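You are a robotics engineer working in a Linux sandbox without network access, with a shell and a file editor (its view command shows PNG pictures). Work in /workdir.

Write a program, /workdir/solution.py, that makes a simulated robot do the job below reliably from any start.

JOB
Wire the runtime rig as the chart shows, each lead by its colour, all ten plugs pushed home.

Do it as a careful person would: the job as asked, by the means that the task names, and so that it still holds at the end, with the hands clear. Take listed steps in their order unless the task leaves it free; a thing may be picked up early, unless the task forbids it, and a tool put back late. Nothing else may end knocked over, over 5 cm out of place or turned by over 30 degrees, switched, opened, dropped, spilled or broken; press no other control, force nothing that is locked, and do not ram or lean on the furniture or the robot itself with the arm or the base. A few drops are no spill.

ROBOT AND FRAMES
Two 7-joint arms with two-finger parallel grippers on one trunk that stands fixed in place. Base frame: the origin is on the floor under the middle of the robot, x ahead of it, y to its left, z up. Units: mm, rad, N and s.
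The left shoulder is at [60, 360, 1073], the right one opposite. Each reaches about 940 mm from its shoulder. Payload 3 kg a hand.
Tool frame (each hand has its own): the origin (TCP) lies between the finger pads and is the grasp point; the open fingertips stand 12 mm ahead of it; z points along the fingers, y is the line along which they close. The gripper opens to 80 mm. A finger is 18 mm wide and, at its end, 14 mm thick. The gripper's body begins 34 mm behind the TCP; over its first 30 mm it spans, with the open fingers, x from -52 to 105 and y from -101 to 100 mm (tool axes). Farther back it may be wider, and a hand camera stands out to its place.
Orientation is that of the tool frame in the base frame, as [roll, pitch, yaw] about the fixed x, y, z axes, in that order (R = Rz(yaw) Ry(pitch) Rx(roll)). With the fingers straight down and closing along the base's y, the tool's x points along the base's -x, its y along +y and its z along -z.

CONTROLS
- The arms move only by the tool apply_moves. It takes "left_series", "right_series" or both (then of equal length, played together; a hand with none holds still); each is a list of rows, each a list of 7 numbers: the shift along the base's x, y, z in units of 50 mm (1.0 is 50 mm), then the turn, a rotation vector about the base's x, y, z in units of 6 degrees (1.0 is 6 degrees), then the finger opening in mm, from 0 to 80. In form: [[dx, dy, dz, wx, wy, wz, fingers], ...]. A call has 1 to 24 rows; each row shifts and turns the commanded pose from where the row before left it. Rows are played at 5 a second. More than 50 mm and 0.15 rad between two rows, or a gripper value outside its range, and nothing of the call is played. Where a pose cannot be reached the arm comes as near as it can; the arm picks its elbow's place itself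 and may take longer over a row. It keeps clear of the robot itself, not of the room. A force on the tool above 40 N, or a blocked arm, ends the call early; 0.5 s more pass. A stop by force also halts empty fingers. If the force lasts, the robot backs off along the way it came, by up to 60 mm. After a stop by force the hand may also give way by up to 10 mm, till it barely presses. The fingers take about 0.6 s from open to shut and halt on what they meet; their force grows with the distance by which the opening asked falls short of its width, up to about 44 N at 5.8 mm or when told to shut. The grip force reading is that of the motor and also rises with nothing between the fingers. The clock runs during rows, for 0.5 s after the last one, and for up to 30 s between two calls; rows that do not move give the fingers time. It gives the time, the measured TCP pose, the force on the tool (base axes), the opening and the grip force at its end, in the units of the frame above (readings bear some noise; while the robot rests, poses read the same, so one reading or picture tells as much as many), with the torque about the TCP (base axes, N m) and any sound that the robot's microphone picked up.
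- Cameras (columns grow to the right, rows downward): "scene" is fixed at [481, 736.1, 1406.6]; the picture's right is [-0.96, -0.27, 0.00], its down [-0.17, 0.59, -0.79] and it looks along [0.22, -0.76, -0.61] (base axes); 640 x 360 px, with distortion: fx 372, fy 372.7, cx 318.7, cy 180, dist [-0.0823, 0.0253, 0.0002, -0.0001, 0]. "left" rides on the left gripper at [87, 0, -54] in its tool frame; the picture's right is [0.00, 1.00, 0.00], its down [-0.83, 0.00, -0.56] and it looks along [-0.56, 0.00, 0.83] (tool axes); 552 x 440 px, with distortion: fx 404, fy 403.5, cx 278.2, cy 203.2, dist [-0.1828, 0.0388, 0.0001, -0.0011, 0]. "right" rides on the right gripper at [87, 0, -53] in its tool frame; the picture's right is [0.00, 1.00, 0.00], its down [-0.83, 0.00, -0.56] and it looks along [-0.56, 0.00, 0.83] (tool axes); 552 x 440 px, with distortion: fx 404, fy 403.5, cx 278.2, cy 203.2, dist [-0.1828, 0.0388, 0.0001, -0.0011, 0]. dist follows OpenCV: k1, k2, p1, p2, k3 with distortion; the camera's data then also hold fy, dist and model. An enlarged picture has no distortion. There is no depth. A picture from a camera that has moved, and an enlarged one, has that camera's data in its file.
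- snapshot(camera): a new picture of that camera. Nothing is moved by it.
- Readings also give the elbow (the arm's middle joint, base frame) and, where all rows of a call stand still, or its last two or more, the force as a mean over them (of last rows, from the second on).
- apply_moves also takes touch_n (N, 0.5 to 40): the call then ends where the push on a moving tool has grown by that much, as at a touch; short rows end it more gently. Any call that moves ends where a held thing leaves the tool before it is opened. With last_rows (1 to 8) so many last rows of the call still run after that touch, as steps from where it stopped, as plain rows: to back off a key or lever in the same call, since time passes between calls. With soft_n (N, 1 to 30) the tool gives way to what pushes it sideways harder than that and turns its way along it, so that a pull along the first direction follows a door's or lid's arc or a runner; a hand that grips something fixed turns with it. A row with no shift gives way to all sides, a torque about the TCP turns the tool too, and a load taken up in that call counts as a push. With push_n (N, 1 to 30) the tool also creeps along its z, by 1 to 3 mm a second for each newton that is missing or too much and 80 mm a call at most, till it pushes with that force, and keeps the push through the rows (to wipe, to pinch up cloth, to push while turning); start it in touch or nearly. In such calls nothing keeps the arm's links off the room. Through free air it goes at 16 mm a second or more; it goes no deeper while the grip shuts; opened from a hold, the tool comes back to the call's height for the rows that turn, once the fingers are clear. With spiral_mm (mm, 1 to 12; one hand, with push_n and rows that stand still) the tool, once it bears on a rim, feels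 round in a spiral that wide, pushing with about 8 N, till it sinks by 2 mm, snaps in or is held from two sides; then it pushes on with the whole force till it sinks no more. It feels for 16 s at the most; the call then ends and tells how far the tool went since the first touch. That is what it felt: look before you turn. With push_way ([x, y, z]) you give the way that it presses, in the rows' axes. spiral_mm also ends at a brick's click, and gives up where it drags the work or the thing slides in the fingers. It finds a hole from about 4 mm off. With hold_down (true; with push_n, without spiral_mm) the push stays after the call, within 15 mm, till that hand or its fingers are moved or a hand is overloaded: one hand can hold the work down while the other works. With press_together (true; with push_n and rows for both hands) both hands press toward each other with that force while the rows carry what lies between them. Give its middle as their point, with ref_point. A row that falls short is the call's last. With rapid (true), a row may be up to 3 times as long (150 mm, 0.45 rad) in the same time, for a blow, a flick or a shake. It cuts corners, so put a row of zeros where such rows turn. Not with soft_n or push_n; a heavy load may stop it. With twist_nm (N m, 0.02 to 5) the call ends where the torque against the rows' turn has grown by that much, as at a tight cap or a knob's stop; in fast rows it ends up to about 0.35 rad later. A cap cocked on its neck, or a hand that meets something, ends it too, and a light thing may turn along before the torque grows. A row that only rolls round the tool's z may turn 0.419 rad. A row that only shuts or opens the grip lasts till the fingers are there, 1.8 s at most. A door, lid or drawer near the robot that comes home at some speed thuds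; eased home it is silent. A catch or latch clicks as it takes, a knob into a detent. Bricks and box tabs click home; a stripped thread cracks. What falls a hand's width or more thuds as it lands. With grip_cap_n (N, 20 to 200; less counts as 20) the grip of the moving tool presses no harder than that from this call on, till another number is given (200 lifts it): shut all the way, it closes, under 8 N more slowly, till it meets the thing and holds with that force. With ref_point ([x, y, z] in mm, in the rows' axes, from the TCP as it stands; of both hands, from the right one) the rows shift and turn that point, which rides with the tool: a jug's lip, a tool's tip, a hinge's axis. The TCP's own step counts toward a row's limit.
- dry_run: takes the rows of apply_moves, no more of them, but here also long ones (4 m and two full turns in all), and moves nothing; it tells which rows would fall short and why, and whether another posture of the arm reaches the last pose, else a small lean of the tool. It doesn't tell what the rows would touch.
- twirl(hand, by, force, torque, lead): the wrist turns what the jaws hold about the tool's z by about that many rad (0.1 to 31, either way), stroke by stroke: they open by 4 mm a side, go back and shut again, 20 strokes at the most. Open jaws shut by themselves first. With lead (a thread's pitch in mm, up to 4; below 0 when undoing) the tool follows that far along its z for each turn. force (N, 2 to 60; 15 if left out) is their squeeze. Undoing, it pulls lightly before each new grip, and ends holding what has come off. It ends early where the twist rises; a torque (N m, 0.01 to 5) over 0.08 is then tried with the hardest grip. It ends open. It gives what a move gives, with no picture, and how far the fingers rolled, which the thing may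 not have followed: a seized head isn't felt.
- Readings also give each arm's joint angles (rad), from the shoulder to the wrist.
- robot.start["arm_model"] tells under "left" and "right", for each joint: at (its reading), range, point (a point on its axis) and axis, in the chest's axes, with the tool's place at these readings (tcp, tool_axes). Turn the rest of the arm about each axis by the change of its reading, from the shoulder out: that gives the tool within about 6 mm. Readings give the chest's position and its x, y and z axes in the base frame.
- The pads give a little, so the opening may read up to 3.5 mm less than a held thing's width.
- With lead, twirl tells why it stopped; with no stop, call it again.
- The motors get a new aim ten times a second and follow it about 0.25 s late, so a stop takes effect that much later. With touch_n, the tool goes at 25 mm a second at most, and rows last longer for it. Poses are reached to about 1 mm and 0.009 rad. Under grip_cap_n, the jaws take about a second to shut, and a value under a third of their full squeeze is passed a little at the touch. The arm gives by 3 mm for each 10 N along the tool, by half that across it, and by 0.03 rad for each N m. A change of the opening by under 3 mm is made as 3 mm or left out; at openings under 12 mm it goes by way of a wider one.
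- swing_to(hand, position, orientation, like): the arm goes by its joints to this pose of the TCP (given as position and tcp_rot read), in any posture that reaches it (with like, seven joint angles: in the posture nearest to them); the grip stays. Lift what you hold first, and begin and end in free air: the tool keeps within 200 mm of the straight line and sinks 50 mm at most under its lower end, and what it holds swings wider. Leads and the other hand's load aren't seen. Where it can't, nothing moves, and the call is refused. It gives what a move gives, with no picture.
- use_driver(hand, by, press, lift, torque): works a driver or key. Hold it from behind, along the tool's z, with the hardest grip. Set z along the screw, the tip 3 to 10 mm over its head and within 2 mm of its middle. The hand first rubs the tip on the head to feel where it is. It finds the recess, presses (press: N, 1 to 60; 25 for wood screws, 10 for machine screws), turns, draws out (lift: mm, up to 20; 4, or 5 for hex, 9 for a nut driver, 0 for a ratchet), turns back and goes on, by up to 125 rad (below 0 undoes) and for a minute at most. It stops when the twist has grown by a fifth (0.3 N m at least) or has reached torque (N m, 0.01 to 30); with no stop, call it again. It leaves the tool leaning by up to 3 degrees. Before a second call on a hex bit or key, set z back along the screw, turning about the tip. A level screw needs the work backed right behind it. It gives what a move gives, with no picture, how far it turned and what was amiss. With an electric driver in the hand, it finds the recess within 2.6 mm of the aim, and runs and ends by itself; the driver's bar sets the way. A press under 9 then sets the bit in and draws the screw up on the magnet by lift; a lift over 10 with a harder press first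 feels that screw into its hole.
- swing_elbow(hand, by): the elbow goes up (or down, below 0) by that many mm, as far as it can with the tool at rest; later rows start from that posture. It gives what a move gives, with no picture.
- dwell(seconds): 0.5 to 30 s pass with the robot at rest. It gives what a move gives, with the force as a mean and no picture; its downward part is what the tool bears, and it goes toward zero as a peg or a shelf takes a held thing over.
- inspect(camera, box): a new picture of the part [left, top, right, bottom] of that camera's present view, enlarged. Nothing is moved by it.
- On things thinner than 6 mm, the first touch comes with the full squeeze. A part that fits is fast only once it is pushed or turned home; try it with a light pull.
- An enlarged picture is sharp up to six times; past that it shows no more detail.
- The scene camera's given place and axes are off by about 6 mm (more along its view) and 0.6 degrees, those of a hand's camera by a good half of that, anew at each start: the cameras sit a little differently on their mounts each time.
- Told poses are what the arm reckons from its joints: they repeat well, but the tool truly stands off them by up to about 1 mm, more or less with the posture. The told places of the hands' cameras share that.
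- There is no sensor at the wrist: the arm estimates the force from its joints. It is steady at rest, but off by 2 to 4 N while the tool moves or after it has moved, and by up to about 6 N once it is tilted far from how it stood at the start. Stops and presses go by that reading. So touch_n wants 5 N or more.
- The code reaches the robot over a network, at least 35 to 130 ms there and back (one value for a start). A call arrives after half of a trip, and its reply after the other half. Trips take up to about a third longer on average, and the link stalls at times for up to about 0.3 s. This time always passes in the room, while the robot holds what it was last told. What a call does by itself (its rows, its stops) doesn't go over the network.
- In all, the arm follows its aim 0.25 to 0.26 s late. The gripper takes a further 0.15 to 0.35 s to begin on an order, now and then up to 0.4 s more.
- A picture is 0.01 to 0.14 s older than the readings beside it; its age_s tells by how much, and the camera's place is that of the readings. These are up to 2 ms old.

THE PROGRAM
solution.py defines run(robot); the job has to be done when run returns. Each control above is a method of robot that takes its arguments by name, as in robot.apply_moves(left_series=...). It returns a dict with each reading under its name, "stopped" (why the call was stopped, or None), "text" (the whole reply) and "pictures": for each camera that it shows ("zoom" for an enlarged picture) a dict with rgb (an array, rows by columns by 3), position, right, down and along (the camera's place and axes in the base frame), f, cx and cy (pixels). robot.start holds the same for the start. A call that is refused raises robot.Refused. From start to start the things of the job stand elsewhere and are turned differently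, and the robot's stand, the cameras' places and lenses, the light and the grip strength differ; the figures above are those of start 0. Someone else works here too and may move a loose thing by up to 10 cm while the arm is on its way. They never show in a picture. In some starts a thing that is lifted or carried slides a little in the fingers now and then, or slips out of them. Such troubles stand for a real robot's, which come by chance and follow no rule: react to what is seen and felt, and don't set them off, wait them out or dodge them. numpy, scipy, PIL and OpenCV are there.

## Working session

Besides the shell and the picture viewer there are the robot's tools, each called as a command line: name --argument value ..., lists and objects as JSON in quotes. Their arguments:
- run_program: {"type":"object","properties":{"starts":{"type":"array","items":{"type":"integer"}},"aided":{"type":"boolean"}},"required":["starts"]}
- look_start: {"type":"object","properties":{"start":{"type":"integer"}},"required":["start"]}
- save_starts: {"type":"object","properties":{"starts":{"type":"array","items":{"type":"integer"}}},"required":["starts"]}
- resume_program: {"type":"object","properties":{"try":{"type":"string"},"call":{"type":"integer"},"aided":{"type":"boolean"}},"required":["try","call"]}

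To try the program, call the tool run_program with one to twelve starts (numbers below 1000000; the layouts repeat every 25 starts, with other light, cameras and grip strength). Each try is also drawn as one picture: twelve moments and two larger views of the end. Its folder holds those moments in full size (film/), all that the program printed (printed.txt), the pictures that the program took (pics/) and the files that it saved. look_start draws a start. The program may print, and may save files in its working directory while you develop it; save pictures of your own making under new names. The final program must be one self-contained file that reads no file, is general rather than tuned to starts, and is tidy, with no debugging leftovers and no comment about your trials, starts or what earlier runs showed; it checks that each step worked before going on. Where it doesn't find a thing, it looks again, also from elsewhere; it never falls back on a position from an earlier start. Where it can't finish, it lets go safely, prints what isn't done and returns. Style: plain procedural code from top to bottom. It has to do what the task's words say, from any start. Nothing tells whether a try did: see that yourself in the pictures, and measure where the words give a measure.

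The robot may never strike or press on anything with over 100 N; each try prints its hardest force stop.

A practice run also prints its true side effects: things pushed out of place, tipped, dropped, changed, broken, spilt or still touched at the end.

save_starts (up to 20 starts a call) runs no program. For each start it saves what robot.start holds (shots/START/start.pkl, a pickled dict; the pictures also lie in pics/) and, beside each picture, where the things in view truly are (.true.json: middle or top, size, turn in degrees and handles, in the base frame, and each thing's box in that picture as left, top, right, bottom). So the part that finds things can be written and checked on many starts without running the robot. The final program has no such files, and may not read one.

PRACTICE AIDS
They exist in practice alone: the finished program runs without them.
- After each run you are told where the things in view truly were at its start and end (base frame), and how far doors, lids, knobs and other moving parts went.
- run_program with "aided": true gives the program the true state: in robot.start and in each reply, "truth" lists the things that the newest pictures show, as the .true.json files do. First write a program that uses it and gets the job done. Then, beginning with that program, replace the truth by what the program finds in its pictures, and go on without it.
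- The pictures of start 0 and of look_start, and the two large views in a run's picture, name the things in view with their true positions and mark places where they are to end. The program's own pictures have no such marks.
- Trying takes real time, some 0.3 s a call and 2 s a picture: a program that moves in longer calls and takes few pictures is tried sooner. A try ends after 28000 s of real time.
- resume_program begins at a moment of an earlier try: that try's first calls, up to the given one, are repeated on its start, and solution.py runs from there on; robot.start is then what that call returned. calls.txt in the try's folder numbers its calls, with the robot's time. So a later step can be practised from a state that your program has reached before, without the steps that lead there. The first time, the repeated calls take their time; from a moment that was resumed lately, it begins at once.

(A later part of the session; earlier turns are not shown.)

```bash
cd /workdir && ls && wc -l src/* && cat build.sh && cat t12.py && diff -r src tmp/src_040 | head -300
```

```text
__pycache__
build.sh
cam.py
dev.py
e1.py
e2.py
e3.py
e4.py
e5.py
e6.py
ed.py
ev.py
foot
kin.py
km.py
km2.py
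lg.sh
lib0.py
lint.py
mm.py
mont.py
pics
ps.py
rg.sh
rs.sh
runs
shots
solution.py
src
st.py
start0
sv.py
t1.py
t10.py
t11.py
t12.py
t13.py
t14.py
t15.py
t16.py
t17.py
t18.py
t19.py
t2.py
t20.py
t21.py
t22.py
t23.py
t24.py
t25.py
t26.py
t27.py
t28.py
t28b.py
t29.py
t3.py
t30.py
t31.py
t32.py
t33.py
t34.py
t35.py
t36.py
t37.py
t38.py
t39.py
t4.py
t40.py
t41.py
t42.py
t43.py
t44.py
t45.py
t46.py
t47.py
t48.py
t49.py
t5.py
t50.py
t51.py
t52.py
t53.py
t54.py
t55.py
t56.py
t57.py
t58.py
t59.py
t6.py
t60.py
t61.py
t62.py
t63.py
t64.py
t65.py
t66.py
t67.py
t68.py
t69.py
t7.py
t70.py
t71.py
t72.py
t73.py
t74.py
t75.py
t8.py
t9.py
t_cal.py
t_cal2.py
t_col.py
t_face.py
t_face2.py
t_kin.py
t_kin2.py
t_kin3.py
t_map.py
t_plug.py
tmp
tr.py
  108 src/0_head.py
  112 src/a_kin.py
  180 src/b_arm.py
   77 src/b_cam.py
  217 src/c_box.py
  182 src/d_plug.py
  180 src/e_survey.py
  517 src/f_grip.py
  166 src/g_insert.py
  215 src/h_main.py
 1954 total
#!/bin/bash
# build.sh [footer]: concatenate src/*.py (+ a development footer) into solution.py; without a footer, the final build
cd /workdir
if [ -n "$1" ]; then cat src/*.py "$@" | grep -v '#F$' > solution.py
else cat src/*.py | grep -v '#D$' | sed 's/if not cell\["boxes"\] and not survey/if not survey/; s/ as refusal:/:/; s/  #F$//' | sed -e :a -e '/^\n*$/{$d;N;ba' -e '}' > solution.py; fi
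python3 -m py_compile solution.py; wc -l solution.py
import sys; from dev import *
import dev; dev.log=lambda *a: None
ims=[]; KK={}
for a in sys.argv[1:]:
    run,call=a.split(':'); run=run if '_' in run else '020_start'+run
    if run not in KK: KK[run]=pickle.load(open(f'runs/{run}/kept.pkl','rb'))
    k=min((k for k in KK[run] if k['tag']=='seek'),key=lambda k:abs(k['call']-int(call)))
    dec=lambda v: dict(v,rgb=cv2.imdecode(v['rgb'],1))
    cell=k['cell']; cell['misses']=[]; v=dec(k['view']); b=bench_map(cell,v,*map(dec,k.get('more',[]))); t=time.time(); im=v['rgb'].copy()
    n=len(open_sockets(cell,k['colour'])); plugs=find_plugs(b,k['colour'],n)[:n]
    P=lambda p: tuple(project(v,np.r_[p[:2],746]).astype(int))
    for c,p,s in (pairings(cell,k['colour'],plugs) if plugs else ()):
        g=plan_grip(cell,p,s); sh=plan_shift(cell,p,free_spots(cell,p,s)); d=plan_drag(cell,p)
        f=lambda g: g and ' '.join(f"{x[0]}{np.round(g[x],1)}" for x in('cost','tilt','back','skew','rise') if x in g)
        print(a,s[1],round(c,1),'| grip',f(g),'| shift',f(sh),'| drag',f(d),'|',round(time.time()-t),'s')
        for q in p['course']: cv2.circle(im,P(q),1,(255,0,255),-1)
        if d: q=grasp_pose(d['pose'],d)[0]; cv2.arrowedLine(im,P(q),P(q+d['pull']),(0,255,255),2)
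        if sh: cv2.arrowedLine(im,P(grasp_pose(sh['pose'],sh)[0]),P(sh['aim'][0]),(255,128,0),1)
    cv2.putText(im,a,(4,16),0,.6,(255,255,0),2)
    ims.append(cv2.resize(im,None,fx=.8,fy=.8,interpolation=cv2.INTER_AREA))
while len(ims)%4: ims.append(ims[0]*0)
save('/workdir/tmp/a.png',np.vstack([np.hstack(ims[i:i+4]) for i in range(0,len(ims),4)]))
diff -r src/d_plug.py tmp/src_040/d_plug.py
4,8d3
< def bench_edge(cell):
<     """The x up to which the bench surely reaches toward the robot."""
<     return max(pose[0] for pose in cell["boxes"].values()) - BENCH_DEPTH
< 
< 
44c39
<     seen &= grid[..., 0] > bench_edge(cell)
---
>     seen &= grid[..., 0] > max(pose[0] for pose in cell["boxes"].values()) - BENCH_DEPTH
diff -r src/e_survey.py tmp/src_040/e_survey.py
77,81d76
< def hanging(cell):
<     """The leads that have a plug in a socket."""
<     return set(cell["plugged"].values())
< 
< 
diff -r src/f_grip.py tmp/src_040/f_grip.py
64,65c64,65
< def overhang(plug, grip, colours, across):
<     """The area of these leads under the fingers' whole length, for each of these places across them.
---
> def overhang(cell, plug, grip, across):
>     """The area of plugged leads under the fingers' whole length, for each of these places across them.
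71c71
<     area = covered_area(plug, plug_grid(place, along, across), colours)
---
>     area = covered_area(plug, plug_grid(place, along, across), set(cell["plugged"].values()))
75,77c75,77
< def overhung(plug, grip, colours):
<     """Whether one of these leads may hang where the open fingers would catch it."""
<     return overhang(plug, grip, colours, np.arange(-grip["opening"] / 2 - 8, grip["opening"] / 2 + 8)).sum() > 20
---
> def overhung(cell, plug, grip):
>     """Whether a plugged lead may hang where the open fingers would catch it."""
>     return overhang(cell, plug, grip, np.arange(-grip["opening"] / 2 - 8, grip["opening"] / 2 + 8)).sum() > 20
112c112
<                 cost += CATCH_COST * overhung(plug, grip, hanging(cell)) + repeat_cost(cell, grip)
---
>                 cost += CATCH_COST * overhung(cell, plug, grip) + repeat_cost(cell, grip)
192c192
<     others = hanging(cell) - {plug["colour"]}
---
>     others = set(cell["plugged"].values()) - {plug["colour"]}
201,202c201
<     brink = max(0, bench_edge(cell) + 75 - pose[0])
<     return 0.01 * area + 8 * crossed(cell, plug, pose) + 2 * near + 0.1 * intrusion(pose, lanes) + 0.25 * brink
---
>     return 0.01 * area + 8 * crossed(cell, plug, pose) + 2 * near + 0.1 * intrusion(pose, lanes)
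266c265
<     others = hanging(cell) - {plug["colour"]}
---
>     others = set(cell["plugged"].values()) - {plug["colour"]}
278,279c277,278
<             cost = 2 + 0.02 * (back + length + covered_area(plug, track, others).sum()) + 4 * max(0, askew - 0.5)
<             cost += 0.15 * max(0, 80 - depth) + rest_cost(cell, plug, end, lanes)
---
>             cost = 2 + 0.02 * (back + length) + 0.15 * max(0, 80 - depth, depth - 200) + 4 * max(0, askew - 0.5) \
>                 + rest_cost(cell, plug, end, lanes) + 0.02 * covered_area(plug, track, others).sum()
286,291d284
< def raked_area(plug, yaw, length):
<     """The area of other things that a plug meets, or comes to lie close to, when it is raked that far against yaw."""
<     body, steps = np.arange(-BODY / 2, BODY / 2 + 5), np.arange(0, length + 24)
<     return covered_area(plug, plane_grid(np.r_[plug["pose"][:2], 0], heading(plug["pose"][2]), -heading(yaw), body, steps)).sum()
< 
< 
308,311c301,303
<                 cost += CATCH_COST * overhung(plug, grip, hanging(cell)) + repeat_cost(cell, grip)
<                 options += [dict(grip, pull=-heading(yaw) * length,
<                                  cost=cost + 0.1 * (65 - length) + 0.03 * raked_area(plug, yaw, length - ahead))
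<                             for length in (65, 50, 40, 32)]
---
>                 cost += CATCH_COST * overhung(cell, plug, grip) + repeat_cost(cell, grip)
>                 options += [dict(grip, pull=-heading(yaw) * length, cost=cost + 0.1 * (65 - length))
>                             for length in (65, 50, 35)]
387c379
<     areas = overhang(plug, grip, hanging(cell), across)
---
>     areas = overhang(cell, plug, grip, across)
405,406c397
<     above = [colour for colour in hanging(cell) if overhung(plug, grip, [colour])]
<     aside = side_step(cell, plug, grip) if above else None
---
>     aside = side_step(cell, plug, grip) if overhung(cell, plug, grip) else None
418c409
<         near = not overhung(dict(plug, bench=bench_map(cell, look(cell, hand))), grip, above)
---
>         near = not overhung(cell, dict(plug, bench=bench_map(cell, look(cell, hand))), grip)
424,425c415
<     short = tool_pose(cell, hand)[0][2] - pos[2]
<     if short > 3.7:
---
>     if tool_pose(cell, hand)[0][2] > pos[2] + 4.5:
427c417
<     glide(cell, hand, pos + UP * max(0, short - 1), rot, opening)
---
>     glide(cell, hand, pos, rot, opening)
494,496c484
<     around = plug_grid(plug["pose"], np.arange(-45.0, 46), np.arange(-30.0, 31))
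<     alone = covered_area(plug, around, set(WIRING) - {plug["colour"]}).sum() < 40
<     if lifted and (alone or not snagged(look(cell, hand), plug["colour"], grip)):
---
>     if lifted and not snagged(look(cell, hand), plug["colour"], grip):
diff -r src/h_main.py tmp/src_040/h_main.py
9c9
<     """Which plug goes to which socket, with a cost for what doing that first does to the other plug.
---
>     """Which plug goes to which socket, with a cost for doing that first.
11,12c11
<     Where the lead is spread little, the cable pushes the other plug toward the instruments; where it is spread wide,
<     it turns that plug crosswise, which matters close to them.
---
>     The other plug stays in its place if the lead is spread wide; else the cable pushes it toward the instruments.
19,23c18,22
<     plugs, costs = sorted(plugs, key=lambda plug: -plug["pose"][:2] @ across), []
<     for socket, mate, side in zip(sockets, plugs[::-1], (1, -1)):
<         excess = side * (socket_place(cell, socket) - mate["pose"])[:2] @ across - 130
<         costs.append(excess ** 2 / 400 if excess < 0 else 0.006 * excess * max(0, 95 - depth_of(cell, mate["pose"])))
<     return sorted(zip(np.minimum(costs - np.min(costs), 30), plugs, sockets), key=lambda pairing: pairing[0])
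---
>     left, right = sorted(plugs, key=lambda plug: -plug["pose"][:2] @ across)
>     spreads = ((socket_place(cell, sockets[0])[:2] - right["pose"][:2]) @ across,
>                (left["pose"][:2] - socket_place(cell, sockets[1])[:2]) @ across)
>     first, second = [(left, sockets[0]), (right, sockets[1])][::1 if spreads[0] > spreads[1] else -1]
>     return [(0.0, *first), (min(1 + 0.25 * np.ptp(np.minimum(spreads, 130)), 30), *second)]
```

```bash
cd /workdir && cat src/0_head.py src/b_arm.py src/h_main.py
```

```text
"""Wire the runtime rig as its chart shows: five leads, ten plugs, each pushed home.

The hands' cameras find the instruments and the loose plugs. Each plug is taken by its body, carried to its socket
and pushed in until it snaps; one that lies badly is first carried, tugged or raked to a free spot. At the end every
plug is looked at once more, and pressed home or plugged in again if need be.
"""
import cv2
import numpy as np
from scipy.optimize import least_squares, minimize
from scipy.spatial.transform import Rotation

# Lengths are in mm, angles in rad, forces in N.
UP = np.array([0.0, 0.0, 1.0])
TABLE_Z = 740.0
SOCKET_Z = TABLE_Z + 42.0
LABEL_HEIGHT = 55.5
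BENCH_DEPTH = 265.0
# In the tool frame: a hand's camera, and the outer front corner of a shut finger's pad.
CAMERA_MOUNT = np.array([87.0, 0.0, -54.0])
PAD_CORNER = np.array([9.0, 9.0, 9.2])

# The chart: each lead's two sockets, the left one first.
WIRING = {
    "red": (("supply", "OUT +"), ("driver", "IN +")),
    "black": (("supply", "OUT -"), ("driver", "IN -")),
    "yellow": (("driver", "LED OUT"), ("sphere", "LED")),
    "green": (("sphere", "LUX"), ("logger", "CH 1")),
    "white": (("sphere", "TEMP"), ("logger", "CH 2")),
}

# Instruments: size (width, depth, height), colours, the title's width, and for each socket
# its place to the right of the face's middle, its kind and its label's width.
BOXES = {
    "supply": dict(size=(125, 170, 110), paint=(100, 103, 110), ink=(190, 190, 185), title=86, display=True,
                   sockets={"OUT -": (-28, "black", 37), "OUT +": (28, "red", 40)}),
    "driver": dict(size=(165, 120, 95), paint=(50, 50, 51), ink=(190, 190, 185), title=95, display=False,
                   sockets={"IN +": (-54, "red", 26), "IN -": (0, "black", 22), "LED OUT": (54, "barrel", 42)}),
    "sphere": dict(size=(165, 160, 95), paint=(180, 180, 175), ink=(15, 15, 15), title=113, display=False,
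                   sockets={"LED": (-54, "barrel", 28), "LUX": (0, "jack", 28), "TEMP": (54, "jack", 39)}),
    "logger": dict(size=(125, 120, 110), paint=(30, 62, 125), ink=(190, 190, 185), title=66, display=True,
                   sockets={"CH 1": (-28, "jack", 31), "CH 2": (28, "jack", 31)}),
}
# Sockets as rings from the outside in: (radius, colour).
SOCKET_RINGS = {
    "red": ((9.5, (150, 50, 45)), (3.15, (130, 130, 130)), (2.55, (45, 45, 45))),
    "black": ((9.5, (45, 45, 45)), (3.15, (130, 130, 130)), (2.55, (45, 45, 45))),
    "barrel": ((9.5, (140, 140, 140)), (3.4, (45, 45, 45))),
    "jack": ((9.5, (140, 140, 140)), (2.4, (45, 45, 45))),
}

# Plugs: a round body with a tapered boot behind it; (body radius, pin radius, pin length).
BODY = 30.0
BOOT = 12.0
PLUGS = {"red": (6.0, 2.0, 14.0), "black": (6.0, 2.0, 14.0), "yellow": (6.0, 2.75, 8.0),
         "green": (5.5, 1.75, 12.0), "white": (5.5, 1.75, 12.0)}
# Colours as the logarithm of their ratio to the bench top's colour.
TINTS = {"red": (0.15, -0.8, -0.9), "black": (-0.92, -0.92, -0.92), "yellow": (0.32, 0.13, -0.98),
         "green": (-0.85, -0.1, -0.6), "white": (0.28, 0.28, 0.27),
         "bench": (0.0, 0.0, 0.0), "shadow": (-0.35, -0.35, -0.35)}

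# The instruments on each hand's side.
HANDS = {"left": ("supply", "driver"), "right": ("sphere", "logger")}

# How well a picture has to match for a thing to count as found.
FAINT_LIKENESS = 0.36
PLUG_LIKENESS = 0.52
CLEAR_LIKENESS = 0.63
FACE_LIKENESS = 0.75
LETTERING_LIKENESS = 0.68
SOCKET_LIKENESS = 0.62
HOLE_LIKENESS = 0.75
PAD_LIKENESS = 0.85
SEATED_LIKENESS = 0.6

# Handling the plugs.
TILT = np.radians(44)
OPENING = 26.0
HOVER = 55.0
CARRY_Z = 815.0
STAND_OFF = 40.0
HARD_PUSH = 19.0
CABLE_REACH = 275.0
# A plugged lead is taut round the fingers when their distances from its two boots add up to this.
LOOP_SPAN = 243.0
# How far the middle of a plugged lead lies from the rear end of either plug's body.
LOOP_SIDE = 140.0
# The room that a loose plug needs from a plugged lead: (place ahead of the body's middle, distance).
PLUG_ROOM = ((18.0, 12.0), (-8.0, 28.0), (-27.0, 14.0))
# How far an instrument can slide before the riser behind it holds it.
BOX_SLIDE = 42.0
# Where to feel for a socket's hole, one after the other: (to the left, up).
PROBES = ((0, 0), (0, -3), (0, 3), (0, -6), (3, 0), (-3, 0),
          (2.5, -4), (-2.5, -4), (2.5, 3), (-2.5, 3), (0, 6), (0, -9))
# What the choice of a grip reckons for moving a plug first, and for the risk of catching another lead.
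SHIFT_COST = 10.0
CATCH_COST = 40.0

# The arms' easy postures, and what the arms have to keep off.
LOW_POSTURE = np.array([-0.4, 0.9, 0.8, 2.05, -1.9, 0.65, -1.35])
HIGH_POSTURE = np.array([-0.2, -0.1, 0.5, 2.55, -1.5, 0.4, -1.4])
LEAST_DEXTERITY = 0.12
ELBOW_LENGTH = 120.0
ELBOW_RADIUS = 53.0
WRIST_RADIUS = 85.0
DOME_RADIUS = 60.0
WALL_FROM_RIG = 542.0


# ---------------------------------------------------------------- moving and looking

def tool_pose(cell, hand):
    now = cell["now"]
    return np.array(now[hand + "_position"]), Rotation.from_euler("xyz", now[hand + "_tcp_rot"]).as_matrix()


def joints(cell, hand):
    return np.array(cell["now"][hand + "_joint angles"])


def arrived(cell, hand, pos, rot):
    at, axes = tool_pose(cell, hand)
    return np.linalg.norm(at - pos) < 4 and Rotation.from_matrix(rot @ axes.T).magnitude() < 0.04


def glide(cell, hand, pos, rot, opening, stride=25.0, rest=0, **options):
    """Move the tool along a straight line; tells whether it got there."""
    start, axes = cell["aim"][hand]
    shift, spin = pos - start, Rotation.from_matrix(rot @ axes.T).as_rotvec()
    count = int(np.clip(np.ceil(max(np.linalg.norm(shift) / stride, np.linalg.norm(spin) / 0.07)), 1, 24 - rest))
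    rows = [[*(shift / count / 50), *(np.degrees(spin) / count / 6), opening]] * count
    rows += [[0] * 6 + [opening]] * rest
    cell["now"] = cell["robot"].apply_moves(**{hand + "_series": rows}, **options)
    cell["aim"][hand] = tool_pose(cell, hand) if cell["now"]["stopped"] else (pos, rot)
    return not cell["now"]["stopped"] and arrived(cell, hand, pos, rot)


def corners(origin, axes, xs, ys, zs):
    return origin + np.stack(np.meshgrid(xs, ys, zs), axis=-1).reshape(-1, 3) @ axes.T


def hand_points(opening):
    """Points that fill the fingers, the gripper's body and its camera, in the tool frame."""
    half = opening / 2
    parts = [((-20, 20), (-101, 101), (-60, -34)), ((-30, 30), (-101, 101), (-95, -62)),
             ((-54, -30), (-18, 18), (-84, -47)), ((80, 104), (-14, 14), (-66, -54)),
             ((90, 113), (-14, 14), (-84, -68)), ((-40, 40), (-40, 40), (-200, -200))]
    for side in (-1, 1):
        parts += [((-9, 9), (side * half, side * (half + 14)), (-6, 12)),
                  ((-9, 9), (side * (half + 3), side * (half + 20)), (-13, -13)),
                  ((-10, 10), (side * (half + 8), side * (half + 27)), (-34, -20))]
    return np.vstack([corners(0, np.eye(3), *[np.linspace(a, b, int(abs(b - a) / 13) + 2) for a, b in part])
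                      for part in parts])


def solids(cell):
    """The instruments and the plugs in their sockets, as (origin, axes, low corner, high corner)."""
    found = []
    for name, pose in cell["boxes"].items():
        width, depth, height = BOXES[name]["size"]
        found.append((face_frame(pose)[0], turn(UP, pose[2]), (0, -width / 2, 0), (depth, width / 2, height)))
    for name, label in cell["plugged"]:
        pose = cell["boxes"][name]
        found += [(socket_point(pose, name, label), turn(UP, pose[2]), (-length, -radius, -radius), (0, radius, radius))
                  for length, radius in ((BODY, 6), (BODY + BOOT + 10, 4))]
    return found


def clearance(cell, points):
    """The least distance from these points to an instrument, a plug in its socket or the wall."""
    least = points[:, 1].min() - cell["wall"]
    for origin, axes, low, high in solids(cell):
        local = (points - origin) @ axes
        least = min(least, np.linalg.norm(local - np.clip(local, low, high), axis=1).min())
    if "sphere" in cell["boxes"]:
        pose = cell["boxes"]["sphere"]
        dome = face_frame(pose)[0] + heading(pose[2]) * BOXES["sphere"]["size"][1] / 2 + UP * BOXES["sphere"]["size"][2]
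        least = min(least, np.linalg.norm(points - dome, axis=1).min() - DOME_RADIUS)
    return least


def swing_is_clear(cell, hand, q_from, q_to, shape):
    """Whether the hand and the arm keep off everything while the joints go from one posture to the other."""
    gaps = []
    for share in np.linspace(0, 1, 12):
        pos, rot, *chain = arm_chain(cell, hand, q_from + share * (q_to - q_from))
        points = pos + shape @ rot.T
        arm_gap = min(gap for _, _, gap in wall_gaps(cell, *chain))
        gaps.append(min(clearance(cell, points), points[:, 2].min() - TABLE_Z - 6, arm_gap + 16))
    return min(gaps) >= min(12, gaps[0] - 1, gaps[-1] - 1)


def find_route(cell, hand, pos, rot, shape, ceiling):
    """The stops (posture, place, axes) on a clear way to a pose: straight, else over the top or round the front."""
    ends = tool_pose(cell, hand), (pos, rot)
    for height, setback in ((0, 0), (830, 0), (0, 40), (860, 0), (860, 40), (900, 0), (980, 0), (980, 60)):
        poses = [(np.array([x - setback, y, max(z, height)]), axes)
                 for (x, y, z), axes in ends if z < height - 5 or setback]
        stops = [(posture(cell, hand, *pose), *pose) for pose in poses + [(pos, rot)]]
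        postures = [joints(cell, hand)] + [stop[0] for stop in stops]
        if height <= ceiling and all(q is not None for q in postures) and all(
                swing_is_clear(cell, hand, a, b, shape) for a, b in zip(postures, postures[1:])):
            return stops
    return []


def pauses(cell, hand, q_from, q_to):
    """Stops that split a swing near the wall; in one piece, the elbow would stray where the arm is not dexterous."""
    stops = []
    for q in np.linspace(q_from, q_to, int(np.abs(q_to - q_from).max() / 0.35) + 2)[1:-1]:
        pos, rot, *chain = arm_chain(cell, hand, q)
        if wall_gaps(cell, *chain)[0][2] < 80 and 0.09 < dexterity(cell, hand, q) < 0.25:
            stops.append((q, pos, rot))
    return stops


def swing(cell, hand, q, pos, rot):
    """Swing the arm by its joints to a pose, in the posture q; tells whether it got there."""
    try:
        cell["now"] = cell["robot"].swing_to(hand=hand, position=list(pos), like=list(q),
                                             orientation=list(Rotation.from_matrix(rot).as_euler("xyz")))
    except cell["robot"].Refused as refusal:
        log("travel refused", hand, pos, q, refusal)  #D
        cell["refused"].append((hand, q))
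        return False
    cell["aim"][hand] = tool_pose(cell, hand) if cell["now"]["stopped"] else (pos, rot)
    return not cell["now"]["stopped"] and arrived(cell, hand, pos, rot)


def travel(cell, hand, pos, rot, load=()):
    """Bring the tool, and the load's points, through free air to a pose; back out where the arm is blocked."""
    shape = np.vstack([hand_points(cell["now"][hand + "_gripper_width"]), *load])
    route, there = find_route(cell, hand, pos, rot, shape, 860 if len(load) else np.inf), False
    route or log("travel: no route", hand, pos, joints(cell, hand))  #D
    for goal in route:
        for stop in pauses(cell, hand, joints(cell, hand), goal[0]) + [goal]:
            start = joints(cell, hand), *tool_pose(cell, hand)
            there = swing(cell, hand, *stop)
            if cell["now"]["stopped"]:
                log("travel blocked", hand, stop[1], tool_pose(cell, hand)[0])  #D
                swing(cell, hand, *start)
                return False
        if not there:
            log("travel failed", hand, goal[1], tool_pose(cell, hand)[0])  #D
            break
    return there


def set_fingers(cell, hand, opening):
    glide(cell, hand, *cell["aim"][hand], opening, rest=2)
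    return cell["now"][hand + "_gripper_width"]


def park(cell, hand):
    place = np.array([520, 400, 1010] if hand == "left" else [600, max(-400, cell["wall"] + 180), 1150])
    rot = grip_axes(0.3, 0.5) if hand == "left" else grip_axes(-0.3, 0.6)
    return np.linalg.norm(tool_pose(cell, hand)[0] - place) < 30 or travel(cell, hand, place, rot)


def make_room(cell, hand):
    """Park the other hand."""
    return park(cell, "right" if hand == "left" else "left")


def look(cell, hand, around=None):
    """A picture from a hand's camera; enlarged to the given points, if any."""
    if around is None:
        picture = cell["robot"].snapshot(camera=hand)["pictures"][hand]
    else:
        pixels = project(around[0], around[1])
        box = np.clip(np.r_[pixels.min(axis=0), pixels.max(axis=0)], 0, np.tile(around[0]["rgb"].shape[1::-1], 2))
        picture = cell["robot"].inspect(camera=hand, box=box.astype(int).tolist())["pictures"]["zoom"]
    return dict(corrected(picture, cell["fix"][hand]), hand=hand, tool=tool_pose(cell, hand),
                opening=cell["now"][hand + "_gripper_width"])


def new_cell(robot):
    """All that the program knows of the robot and the rig."""
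    arms = {hand: {key: np.array(value, float) for key, value in robot.start["arm_model"][hand].items()}
            for hand in HANDS}
    for model in arms.values():
        model["axis"] /= np.linalg.norm(model["axis"], axis=1)[:, None]
    cell = dict(robot=robot, now=robot.start, arms=arms, chest=np.array(robot.start["chest position"]),
                fix={hand: np.zeros(6) for hand in HANDS}, wall=-np.inf, boxes={}, plugged={}, stuck=set(),
                last_seen={}, misses=[], refused=[])
    cell["aim"] = {hand: tool_pose(cell, hand) for hand in HANDS}
    return cell


# ---------------------------------------------------------------- the job

def nearest_socket(cell, plug):
    sockets = open_sockets(cell, plug["colour"])
    return min(sockets, key=lambda socket: abs(socket_place(cell, socket)[1] - plug["pose"][1]))


def pairings(cell, colour, plugs):
    """Which plug goes to which socket, with a cost for what doing that first does to the other plug.

    Where the lead is spread little, the cable pushes the other plug toward the instruments; where it is spread wide,
    it turns that plug crosswise, which matters close to them.
    """
    sockets = open_sockets(cell, colour)
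    if len(plugs) == 1:
        return [(0.0, plugs[0], nearest_socket(cell, plugs[0]))]
    ahead = sum(heading(plug["pose"][2]) for plug in plugs) + 0.5 * heading(rig_yaw(cell))
    across = np.array([-ahead[1], ahead[0]]) / np.linalg.norm(ahead)
    plugs, costs = sorted(plugs, key=lambda plug: -plug["pose"][:2] @ across), []
    for socket, mate, side in zip(sockets, plugs[::-1], (1, -1)):
        excess = side * (socket_place(cell, socket) - mate["pose"])[:2] @ across - 130
        costs.append(excess ** 2 / 400 if excess < 0 else 0.006 * excess * max(0, 95 - depth_of(cell, mate["pose"])))
    return sorted(zip(np.minimum(costs - np.min(costs), 30), plugs, sockets), key=lambda pairing: pairing[0])


def note_miss(cell, grip):
    log("MISS")  #D
    cell["misses"].append(dict(grip, place=grasp_pose(grip["pose"], grip)[0][:2]))


def mates_of(plug, plugs):
    return [other for other in plugs if other is not plug and other["colour"] == plug["colour"]]


def plan_move(cell, plug, socket, mates):
    """The cheapest grip that brings a plug to a better place, or None."""
    shift = plan_shift(cell, plug, free_spots(cell, plug, socket, mates))
    drag = plan_drag(cell, plug) if shift is None or shift["cost"] > 5 else None
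    return min(filter(None, (shift, drag)), key=lambda grip: grip["cost"], default=None)


def leave_drag(cell, grip, start):
    """Leave a drag by way of its start: a lead that is taut round the fingers would stay on them as they rise."""
    hand, rot, opening = grip["hand"], cell["aim"][grip["hand"]][1], min(grip["opening"], 18)
    if cell["now"]["stopped"]:
        glide(cell, hand, toward(cell["aim"][hand][0], start, 20) + UP * 8, rot, 0, stride=5)
    set_fingers(cell, hand, opening)
    end = cell["aim"][hand][0]
    slack = toward(end, np.r_[start[:2], end[2]], 28)
    for place in (end + UP * 14, slack + UP * 20, slack + UP * HOVER):
        glide(cell, hand, place, rot, opening, stride=10)


def drag_plug(cell, plug, grip):
    """Tug or rake a plug along the bench, and see whether a lead has drawn an instrument along."""
    hand = grip["hand"]
    log("DRAG", plug["colour"], show([plug]), show(grip))  #D
    if close_on(cell, dict(plug, pose=grip["pose"]), grip) and holds(cell, grip):
        pos, rot = cell["aim"][hand]
        glide(cell, hand, pos + grip["pull"] + UP * (0.5 + 0.2 * grip["opening"]), rot, 0, stride=5, touch_n=8)
        log("dragged", tool_pose(cell, hand)[0] - pos, bool(cell["now"]["stopped"]))  #D
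        keep("dragged", view=look(cell, hand))  #D
        leave_drag(cell, grip, pos)
        log("left drag", cell["now"][hand + "_force"])  #D
        for name, pose in list(cell["boxes"].items()):
            if abs(pose[1] - pos[1]) < 170 and any(socket[0] == name for socket in cell["plugged"]):
                relocate(cell, name, 60)
                log("AFTER DRAG", name, (cell["boxes"][name] - pose) * [1, 1, 57.3])  #D
    else:
        let_go(cell, hand)
    note_miss(cell, grip)


def shift_plug(cell, plug, grip):
    """Carry a plug to a free spot."""
    log("SHIFT", plug["colour"], show([plug]), show(grip))  #D
    hand, plug = grip["hand"], look_closely(cell, plug, grip)
    closer = plug and plan_shift(cell, plug, grip["spots"], [hand])
    log("replan", show(closer))  #D
    if not closer or not take(cell, plug, closer, closer["aim"][0][2] + HOVER):
        note_miss(cell, closer or grip)
        return
    pos, rot = closer["aim"]
    if not travel(cell, hand, pos + UP * HOVER, rot, held_points(closer)):
        note_miss(cell, closer)
    lay_down(cell, closer)


def plug_in(cell, plug, socket, grip):
    """Take a plug and push it home."""
    hand, colour, plug = grip["hand"], plug["colour"], look_closely(cell, plug, grip)
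    closer = plug and plan_grip(cell, plug, socket, [hand])
    log("replan", show(closer))  #D
    if not closer or not take(cell, plug, closer, CARRY_Z):
        note_miss(cell, closer or grip)
        return
    raised = cell["aim"][hand]
    outcome = insert(cell, colour, socket, closer)
    if outcome == "snagged":
        travel(cell, hand, *raised, held_points(closer))
    if outcome in (None, "snagged"):
        lay_down(cell, closer, 20 if outcome else 0)
        note_miss(cell, closer)
        return
    let_go(cell, hand)
    log("left", cell["now"][hand + "_force"])  #D
    cell["plugged"][socket] = colour
    if outcome == "stuck":
        cell["stuck"].add(socket)
        review(cell, socket[0])
    log("PLUGGED", colour, socket, cell["now"]["time"])  #D


def move_plug(cell, plug, grip):
    if "pull" in grip:
        drag_plug(cell, plug, grip)
    else:
        shift_plug(cell, plug, grip)


def passes_mate(plug, grip, mates):
    """Whether this grip would carry a plug past its lead's other end, which twists the lead."""
    return "aim" in grip and any((mate["pose"][1] - plug["pose"][1]) * (mate["pose"][1] - grip["aim"][0][1]) < 0
                                 for mate in mates)


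def clear_lanes(cell, colour, waiting):
    """Move other leads' plugs away from where this lead will hang over them.

    Gives the colour of a lead that would be twisted by that, unless it is one of those waiting; else None.
    """
    lanes = [lane(cell, socket) for socket in open_sockets(cell, colour)]
    for _ in range(4):
        views = panorama(cell, np.vstack(lanes)[:, 1].mean(), 40)
        if not views:
            break
        bench = bench_map(cell, *views)
        keep("lanes", view=views[0], more=views[1:], colour=colour, cell=cell)  #D
        others = [other for other in WIRING
                  if other != colour and open_sockets(cell, other) and bench[other].sum() > 200]
        plugs = [plug for other in others for plug in clearly_seen(find_plugs(bench, other)[:2])]
        plug = min((plug for plug in plugs if intrusion(plug["pose"], lanes) > 5),
                   key=lambda found: (misses_at(cell, found["pose"], 16), found["pose"][1]), default=None)
        grip = plug and plan_move(cell, plug, nearest_socket(cell, plug), mates_of(plug, plugs))
        if grip is None:
            break
        if plug["colour"] not in waiting and passes_mate(plug, grip, mates_of(plug, plugs)):
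            log("FIRST", plug["colour"])  #D
            return plug["colour"]
        move_plug(cell, plug, grip)
    return None


def work_on(cell, colour):
    """Plug in one end of a lead, or first lay it out for that; tells whether either could be tried."""
    checkpoint(cell)  #D
    plugs = seek(cell, colour)
    least, choice = np.inf, None
    for cost, plug, socket in pairings(cell, colour, plugs) if plugs else ():
        grip = plan_grip(cell, plug, socket) if cost < least else None
        log("plan", colour, socket, round(cost, 1), show([plug]), show(grip))  #D
        if grip and cost + grip["cost"] < least:
            least, choice = cost + grip["cost"], (plug, socket, grip)
        grip = plan_move(cell, plug, socket, mates_of(plug, plugs)) if cost + SHIFT_COST < least else None
        if grip and cost + SHIFT_COST + grip["cost"] < least:
            least, choice = cost + SHIFT_COST + grip["cost"], (plug, None, grip)
    if choice is None:
        return False
    plug, socket, grip = choice
    cell["last_seen"][colour] = (mates_of(plug, plugs) + [plug])[0]["pose"][1]
    if socket is None:
        move_plug(cell, plug, grip)
    else:
        plug_in(cell, plug, socket, grip)
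    return True


def wire(cell, colour, waiting=()):
    """Plug in a lead's loose ends; a lead that is in its way and cannot be laid aside goes first."""
    checkpoint(cell)  #D
    blocker = clear_lanes(cell, colour, waiting)
    if blocker:
        wire(cell, blocker, (*waiting, colour))
        clear_lanes(cell, colour, WIRING)
    for _ in range(10):
        if not open_sockets(cell, colour) or not work_on(cell, colour):
            break


def run(robot):
    cell = new_cell(robot)
    cell = restore(cell)  #D
    if not cell["boxes"] and not survey(cell):
        print("Nothing is wired: the instruments were not found.")
        return
    if not cell["plugged"]:  #D
        steady_boxes(cell)  #D
    steady_boxes(cell)  #F
    for _ in range(4):
        for colour in ("red", "black", "yellow", "white", "green"):
            if open_sockets(cell, colour):
                wire(cell, colour)
        checkpoint(cell)  #D
        unsure = [name for name in reversed(BOXES) if not review(cell, name)]
        if not unsure and len(cell["plugged"]) == 2 * len(WIRING):
            break
    for hand in HANDS:
        park(cell, hand)
    for colour in WIRING:
        for name, label in open_sockets(cell, colour):
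            print(f"Not done: the {colour} lead is not plugged into {label} on the {name}.")
    for name in unsure:
        print(f"Not sure: a plug on the {name} did not look fully home.")
```

```bash
cd /workdir && sed -n 1,300p src/f_grip.py
```

```text
# ---------------------------------------------------------------- taking a plug
# A grip has a hand, the plug's pose, the fingers' tilt, how far behind the plug's shoulder the TCP lies
# (back), the hand's turn against the plug (skew), the opening on the way down and a cost.
# A grip on the cable reckons with the pose that the plug would have if the cable ran straight.

def grip_height(tilt):
    """The TCP's height at which the fingertips just clear the bench."""
    return TABLE_Z + 1.2 + 12 * np.cos(tilt) + 9 * np.sin(tilt)


def half_turn(grip):
    """Pi for a grip with the hand the other way round, so that the pin points at its back; else 0."""
    return np.pi * (abs(grip["skew"]) > 2)


def grasp_pose(pose, grip):
    middle = np.r_[pose[:2], grip_height(grip["tilt"]) + grip.get("rise", 0)]
    return middle + heading(pose[2]) * (BODY / 2 - grip["back"]), grip_axes(pose[2] + grip["skew"], grip["tilt"])


def expected_shoulder(colour, grip):
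    """Where the held plug's shoulder should lie from the TCP: ahead, to the left, up."""
    return np.array([grip["back"], 0, TABLE_Z + PLUGS[colour][0] + 0.2 - grip.get("height", grip_height(grip["tilt"]))])


def home_pose(point, yaw, grip, shoulder):
    """The tool's pose that puts the held plug's shoulder on a socket."""
    frame = turn(UP, yaw) @ turn([1, 0, 0], grip["roll"])
    return point - frame @ shoulder, grip_axes(yaw, grip["tilt"], grip["roll"])


def hand_gap(cell, pos, rot, opening, rises=(0,)):
    points = pos + hand_points(opening) @ rot.T
    return clearance(cell, np.vstack([points + UP * rise for rise in rises]))


def covered_area(plug, points, colours=WIRING):
    """How many of these points, a square millimetre each, show leads of these colours.

    The plug itself does not count, nor its shadow as black, nor the shine on its pin as white.
    """
    bench = plug["bench"]
    along, across, _ = np.moveaxis((points - np.r_[plug["pose"][:2], 0]) @ turn(UP, plug["pose"][2]), -1, 0)
    _, pin_radius, pin = PLUGS[plug["colour"]]
    in_pin = np.minimum(pin_radius - abs(across), pin / 2 - abs(along - (BODY + pin) / 2))
    inside = np.maximum(plug_outline(plug["colour"], along, across), in_pin)
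    own = dict(black=inside > -3, white=in_pin > -2)
    own[plug["colour"]] = inside + 0.35 * np.maximum(-along - BODY / 2 - 6, 0) > (-3 if plug["colour"] in own else -1.5)
    area = np.zeros(along.shape)
    for colour in colours:
        area += map_values(bench, bench["crisp " + colour], points) * np.logical_not(own.get(colour))
    return area


def clutter(plug, grip):
    """The area of other things where the fingertips come down and, counting more, between them."""
    reach, half = 5 if grip["tilt"] > 0.2 else 10, grip["opening"] / 2
    along, across = np.arange(-reach, reach + 1.0), np.arange(-half - 15, half + 15.5)
    place = np.r_[grasp_pose(plug["pose"], grip)[0][:2], plug["pose"][2] + grip["skew"]]
    area = covered_area(plug, plug_grid(place, along + 2 * (grip["tilt"] > 0.2), across))
    return float(area.sum(axis=1) @ np.where(abs(across) < half, 1.6, 1.0))


def overhang(plug, grip, colours, across):
    """The area of these leads under the fingers' whole length, for each of these places across them.

    Lines thinner than a cable do not count: they are the edges of shadows.
    """
    place = np.r_[grasp_pose(plug["pose"], grip)[0][:2], plug["pose"][2] + grip["skew"]]
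    along = np.arange(-10 - 25 * np.tan(grip["tilt"]), 10)
    area = covered_area(plug, plug_grid(place, along, across), colours)
    return cv2.morphologyEx(area, cv2.MORPH_OPEN, disc(3)).sum(axis=1)


def overhung(plug, grip, colours):
    """Whether one of these leads may hang where the open fingers would catch it."""
    return overhang(plug, grip, colours, np.arange(-grip["opening"] / 2 - 8, grip["opening"] / 2 + 8)).sum() > 20


def repeat_cost(cell, grip):
    """A cost for each time that a grip at this place, or one of this kind nearby, has been tried before."""
    place, count = grasp_pose(grip["pose"], grip)[0][:2], 0
    for miss in cell["misses"]:
        if (miss["back"] > BODY + BOOT) == (grip["back"] > BODY + BOOT) and ("rise" in miss) == ("rise" in grip):
            gap = np.linalg.norm(miss["place"] - place)
            alike = miss["tilt"] == grip["tilt"] and half_turn(miss) == half_turn(grip)
            count += int(gap < 12) + int(gap < 45 and alike)
    return 4.5 * count


def leans_back(cell, yaw, tilt):
    """Whether a hand turned and tilted like this has its wrist on the robot's side of the instruments."""
    return tilt == 0 or abs(wrap(yaw - rig_yaw(cell))) < 1.6


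def grasp_options(cell, plug, tilt, back, skews):
    """The ways to take a plug with this tilt and at this place along it, with their costs."""
    options = []
    for skew in np.radians(skews):
        if not leans_back(cell, plug["pose"][2] + skew, tilt):
            continue
        slant = abs(np.arctan(np.tan(skew)))
        width = 2 * PLUGS[plug["colour"]][0]
        least = (width + 18 * np.sin(slant)) / np.cos(slant) + 6.5
        for more in (0, 6, 15):
            grip = dict(pose=plug["pose"], tilt=tilt, back=back, skew=skew, opening=least + more,
                        thickness=(width - 3 if back < BODY else 0.5, width + 0.5))
            pos, rot = grasp_pose(plug["pose"], grip)
            gap = hand_gap(cell, pos, rot, grip["opening"], (0, 20))
            if gap > 4:
                cost = 8 * slant + 0.05 * abs(more - 6) + 0.4 * max(0, 12 - gap) + 0.08 * clutter(plug, grip)
                cost += CATCH_COST * overhung(plug, grip, hanging(cell)) + repeat_cost(cell, grip)
                options.append(dict(grip, cost=cost))
    return options


def with_hands(options, hands, y):
    """The options for each of these hands, the cheapest first; the far hand costs more."""
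    far = {"left": max(0, -y) / 40, "right": max(0, y) / 40}
    return sorted((dict(option, hand=hand, cost=option["cost"] + far[hand]) for option in options for hand in hands),
                  key=lambda option: option["cost"])


def can_grasp(cell, hand, pos, rot, *onward):
    """Whether the arm can come down to a pose from above, and go on from there by these shifts."""
    return reachable(cell, hand, rot, pos + UP * HOVER, pos, *[pos + shift for shift in onward])


def best_roll(cell, colour, socket, tilt, back):
    """The hand's roll about the plug that keeps it off its neighbours at a socket: (cost, roll)."""
    point, yaw = socket_place(cell, socket), cell["boxes"][socket[0]][2]
    fits = []
    for roll in np.radians((0, 7, -7, 14, -14)):
        grip = dict(tilt=tilt, back=back, roll=roll)
        gap = hand_gap(cell, *home_pose(point, yaw, grip, expected_shoulder(colour, grip)), 20)
        fits.append((6 * abs(roll) + max(0, 5 - gap) + 99 * (gap < 1.5), roll))
    return min(fits)


def plan_grip(cell, plug, socket, hands=HANDS):
    """The best grip that both takes the plug from the bench and fits at the socket, or None."""
    point, yaw = socket_place(cell, socket), cell["boxes"][socket[0]][2]
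    options = []
    for tilt, back in [(t, b) for t in np.radians((44, 38, 32)) for b in (23, 26, 20)]:
        cost, roll = best_roll(cell, plug["colour"], socket, tilt, back)
        cost += 8 * (TILT - tilt) + 0.15 * abs(back - 23)
        if cost < 50:
            options += [dict(grip, roll=roll, cost=grip["cost"] + cost)
                        for grip in grasp_options(cell, plug, tilt, back, (0, 10, -10, 20, -20, 32, -32))]
    refused = set()
    for grip in with_hands(options, hands, (point[1] + plug["pose"][1]) / 2):
        hand, key = grip["hand"], (grip["hand"], grip["tilt"], grip["skew"])
        if key not in refused and key[:2] not in refused:
            home, rot = home_pose(point, yaw, grip, expected_shoulder(plug["colour"], grip))
            before = home - heading(yaw) * (PLUGS[plug["colour"]][2] + STAND_OFF)
            if not reachable(cell, hand, rot, np.r_[before[:2], CARRY_Z], before, home):
                refused.add(key[:2])
            elif can_grasp(cell, hand, *grasp_pose(plug["pose"], grip)):
                return grip
            refused.add(key)
    return None


def lane(cell, socket):
    """The course over the bench that a lead takes from this socket to its middle, once both ends are plugged in."""
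    pair = next(pair for pair in WIRING.values() if socket in pair)
    middle, out = np.mean([socket_place(cell, end) for end in pair], axis=0), -heading(rig_yaw(cell))
    side, angles = socket_place(cell, socket) - middle, np.linspace(0, np.pi / 2, 24)[:, None]
    return (middle + side * np.cos(angles) + out * (BODY + np.sqrt(LOOP_SIDE ** 2 - side @ side) * np.sin(angles)))[:, :2]


def intrusion(pose, lanes):
    """By how much a plug at this pose lies too near to one of these lanes."""
    ahead, room = np.array(PLUG_ROOM).T
    points = pose[:2] + ahead[:, None] * heading(pose[2])[:2]
    return max(0.0, np.max(room - np.linalg.norm(points - np.vstack(lanes)[:, None], axis=-1)))


def foreign_lanes(cell, colour):
    """The lanes of the other leads, and that of this lead's plugged end."""
    return [lane(cell, socket) for pair in WIRING.values() for socket in pair if socket not in open_sockets(cell, colour)]


def depth_of(cell, place):
    """How far a place lies in front of the nearest instrument."""
    pose = min(cell["boxes"].values(), key=lambda box: abs(box[1] - place[1]))
    return (pose[:2] - place[:2]) @ heading(pose[2])[:2]


def crossed(cell, plug, pose):
    """Whether another lead that is plugged in runs over a plug at this pose, or close by it."""
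    others = hanging(cell) - {plug["colour"]}
    return covered_area(plug, plug_grid(pose, np.arange(-40.0, 8), np.arange(-19.0, 20)), others).sum() > 20


def rest_cost(cell, plug, pose, lanes):
    """How ill a place suits a plug that is to be taken from there again."""
    grid = plug_grid(pose, np.arange(-25.0, 30), np.arange(-28.0, 29))
    area = covered_area(plug, grid).sum() + 0.2 * map_values(plug["bench"], plug["bench"]["doubt"], grid).sum()
    near = sum(intrusion(pose + (0, off, 0), lanes) > 0 for off in (-6, 0, 6))
    brink = max(0, bench_edge(cell) + 75 - pose[0])
    return 0.01 * area + 8 * crossed(cell, plug, pose) + 2 * near + 0.1 * intrusion(pose, lanes) + 0.25 * brink


def anchors(cell, colour):
    """Where a lead's cable leaves those of its plugs that are in their sockets, the left one first."""
    return [socket_place(cell, socket) - heading(cell["boxes"][socket[0]][2]) * (BODY + BOOT)
            for socket in WIRING[colour] if socket in cell["plugged"]]


def cable_allows(cell, colour, pos, spare=0.0):
    """Whether a lead reaches from its plugged end, if any, to pos with some length to spare."""
    return all(np.linalg.norm(pos - anchor) + spare < CABLE_REACH for anchor in anchors(cell, colour))


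def free_spots(cell, plug, socket, mates):
    """Places to lay a plug down, the best first: (cost, x, y).

    A lead's last plug is best off in front of its socket. Before that, a short way that parts the two plugs
    disturbs the other one least.
    """
    yaw, point, lanes = rig_yaw(cell), socket_place(cell, socket), foreign_lanes(cell, plug["colour"])
    spots = []
    depths = [depth for depth in (70, 90, 115, 135, 160, 185) if depth < max(140, depth_of(cell, plug["pose"]) + 35)]
    for depth, aside in [(d, a) for d in depths for a in range(-200, 201, 8)]:
        place = point + turn(UP, yaw) @ (-depth, aside, 0)
        way = np.linalg.norm(place[:2] - plug["pose"][:2])
        if way > 12 and cable_allows(cell, plug["colour"], place, 20) \
                and cell["boxes"]["logger"][1] - 110 < place[1] < cell["boxes"]["supply"][1] + 95:
            cost = rest_cost(cell, plug, np.r_[place[:2], yaw], lanes) + 0.008 * abs(aside) + 0.5 * (depth > 120)
            cost += 0.015 * abs(aside) + 0.005 * way if anchors(cell, plug["colour"]) else 0.025 * way
            cost += sum(0.08 * max(0, 80 - abs(place[1] - mate["pose"][1])) for mate in mates)
            spots.append((cost, *place[:2]))
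    return sorted(spots)


def plan_shift(cell, plug, spots, hands=HANDS):
    """A grip that only takes a plug to a free spot and turns it toward the instruments, or None."""
    skews = [skew + flip for skew in (0, 20, -20, 40, -40) for flip in (0, 180)]
    under = crossed(cell, plug, plug["pose"])
    options = [dict(grip, cost=grip["cost"] + 0.08 * abs(back - 15) + 0.5 * half_turn(grip) + 6 * under)
               for back in (15, 4, 26, 36) for tilt in np.radians((44, 22, 0))
               for grip in grasp_options(cell, plug, tilt, back, skews)]
    aims = sorted((cost + 5 * abs(off), x, y, rig_yaw(cell) + off) for cost, x, y in spots
                  for off in np.radians((0, 30, -30, 60, -60, 90, -90)))[:400]
    best, tested = None, set()
    for grip in with_hands(options, hands, plug["pose"][1]):
        hand, key = grip["hand"], (grip["hand"], grip["tilt"], grip["skew"])
        if key in tested or not aims or (best is not None and grip["cost"] + aims[0][0] > best["cost"]):
            continue
        tested.add(key)
        if not can_grasp(cell, hand, *grasp_pose(plug["pose"], grip)):
            continue
        for cost, *aim in [aim for aim in aims if leans_back(cell, aim[3] + half_turn(grip), grip["tilt"])][:20]:
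            if best is not None and grip["cost"] + cost >= best["cost"]:
                break
            pos, rot = grasp_pose(np.array(aim), dict(grip, skew=half_turn(grip)))
            if hand_gap(cell, pos, rot, OPENING, (0, 20)) > 6 and can_grasp(cell, hand, pos, rot):
                best = dict(grip, cost=grip["cost"] + cost, aim=(pos, rot), spots=spots)
    return best


def tug_options(cell, plug):
    """Grips on the cable behind a plug, each with a pull that draws the plug along the cable's course."""
    course, lanes, options = plug["course"], foreign_lanes(cell, plug["colour"]), []
    others = hanging(cell) - {plug["colour"]}
    for count in range(4, len(course) + 1, 3):
        place, back = course[count - 1], BODY + BOOT + 5 * count
        straight = dict(plug, pose=place + heading(place[2]) * (back - BODY / 2))
        grips = [grip for tilt in np.radians((44, 22, 0))
                 for grip in grasp_options(cell, straight, tilt, back, (0, 20, -20, 40, -40, 180, 160, 200))]
        grips = sorted(grips, key=lambda grip: grip["cost"] + 3 * grip["tilt"])[:12]
        for yaw, length in [(place[2] + bend, length) for bend in (0, 0.5, -0.5) for length in (40, 60, 80, 105)]:
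            path = course[:count] + [np.r_[place[:2], yaw] - heading(yaw) * step for step in range(5, length, 5)]
            end, pull = path[(length - 30) // 5], -heading(yaw) * length
            depth, askew = depth_of(cell, end), abs(wrap(end[2] - rig_yaw(cell)))
            track = plug_grid(np.r_[place[:2], yaw], np.arange(-length - 15.0, 0), np.arange(-16.0, 17))
            cost = 2 + 0.02 * (back + length + covered_area(plug, track, others).sum()) + 4 * max(0, askew - 0.5)
            cost += 0.15 * max(0, 80 - depth) + rest_cost(cell, plug, end, lanes)
            if cable_allows(cell, plug["colour"], np.r_[place[:2], TABLE_Z] + pull, 5 * count):
                options += [dict(grip, pull=pull, thickness=(-1, 5), cost=grip["cost"] + 3 * grip["tilt"] + cost)
                            for grip in grips]
    return options


def raked_area(plug, yaw, length):
    """The area of other things that a plug meets, or comes to lie close to, when it is raked that far against yaw."""
    body, steps = np.arange(-BODY / 2, BODY / 2 + 5), np.arange(0, length + 24)
    return covered_area(plug, plane_grid(np.r_[plug["pose"][:2], 0], heading(plug["pose"][2]), -heading(yaw), body, steps)).sum()


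def rake_options(cell, plug):
    """Places behind a plug that lies crosswise near an instrument, from which shut fingers can rake it out."""
    places = ((36, 0, 12), (26, 0, 15), (15, 0, 15), (50, 0, 10), (26, 6, 7), (15, 6, 7), (22, 8, 2))
    options = []
    for yaw, tilt in [(rig_yaw(cell) + turned, tilt) for turned in (0, 0.3, -0.3) for tilt in np.radians((44, 33, 22))]:
        crosswise = abs(np.sin(plug["pose"][2] - yaw))
        if crosswise < 0.6 or depth_of(cell, plug["pose"]) > 110:
            continue
        for back, rise, ahead in places:
```

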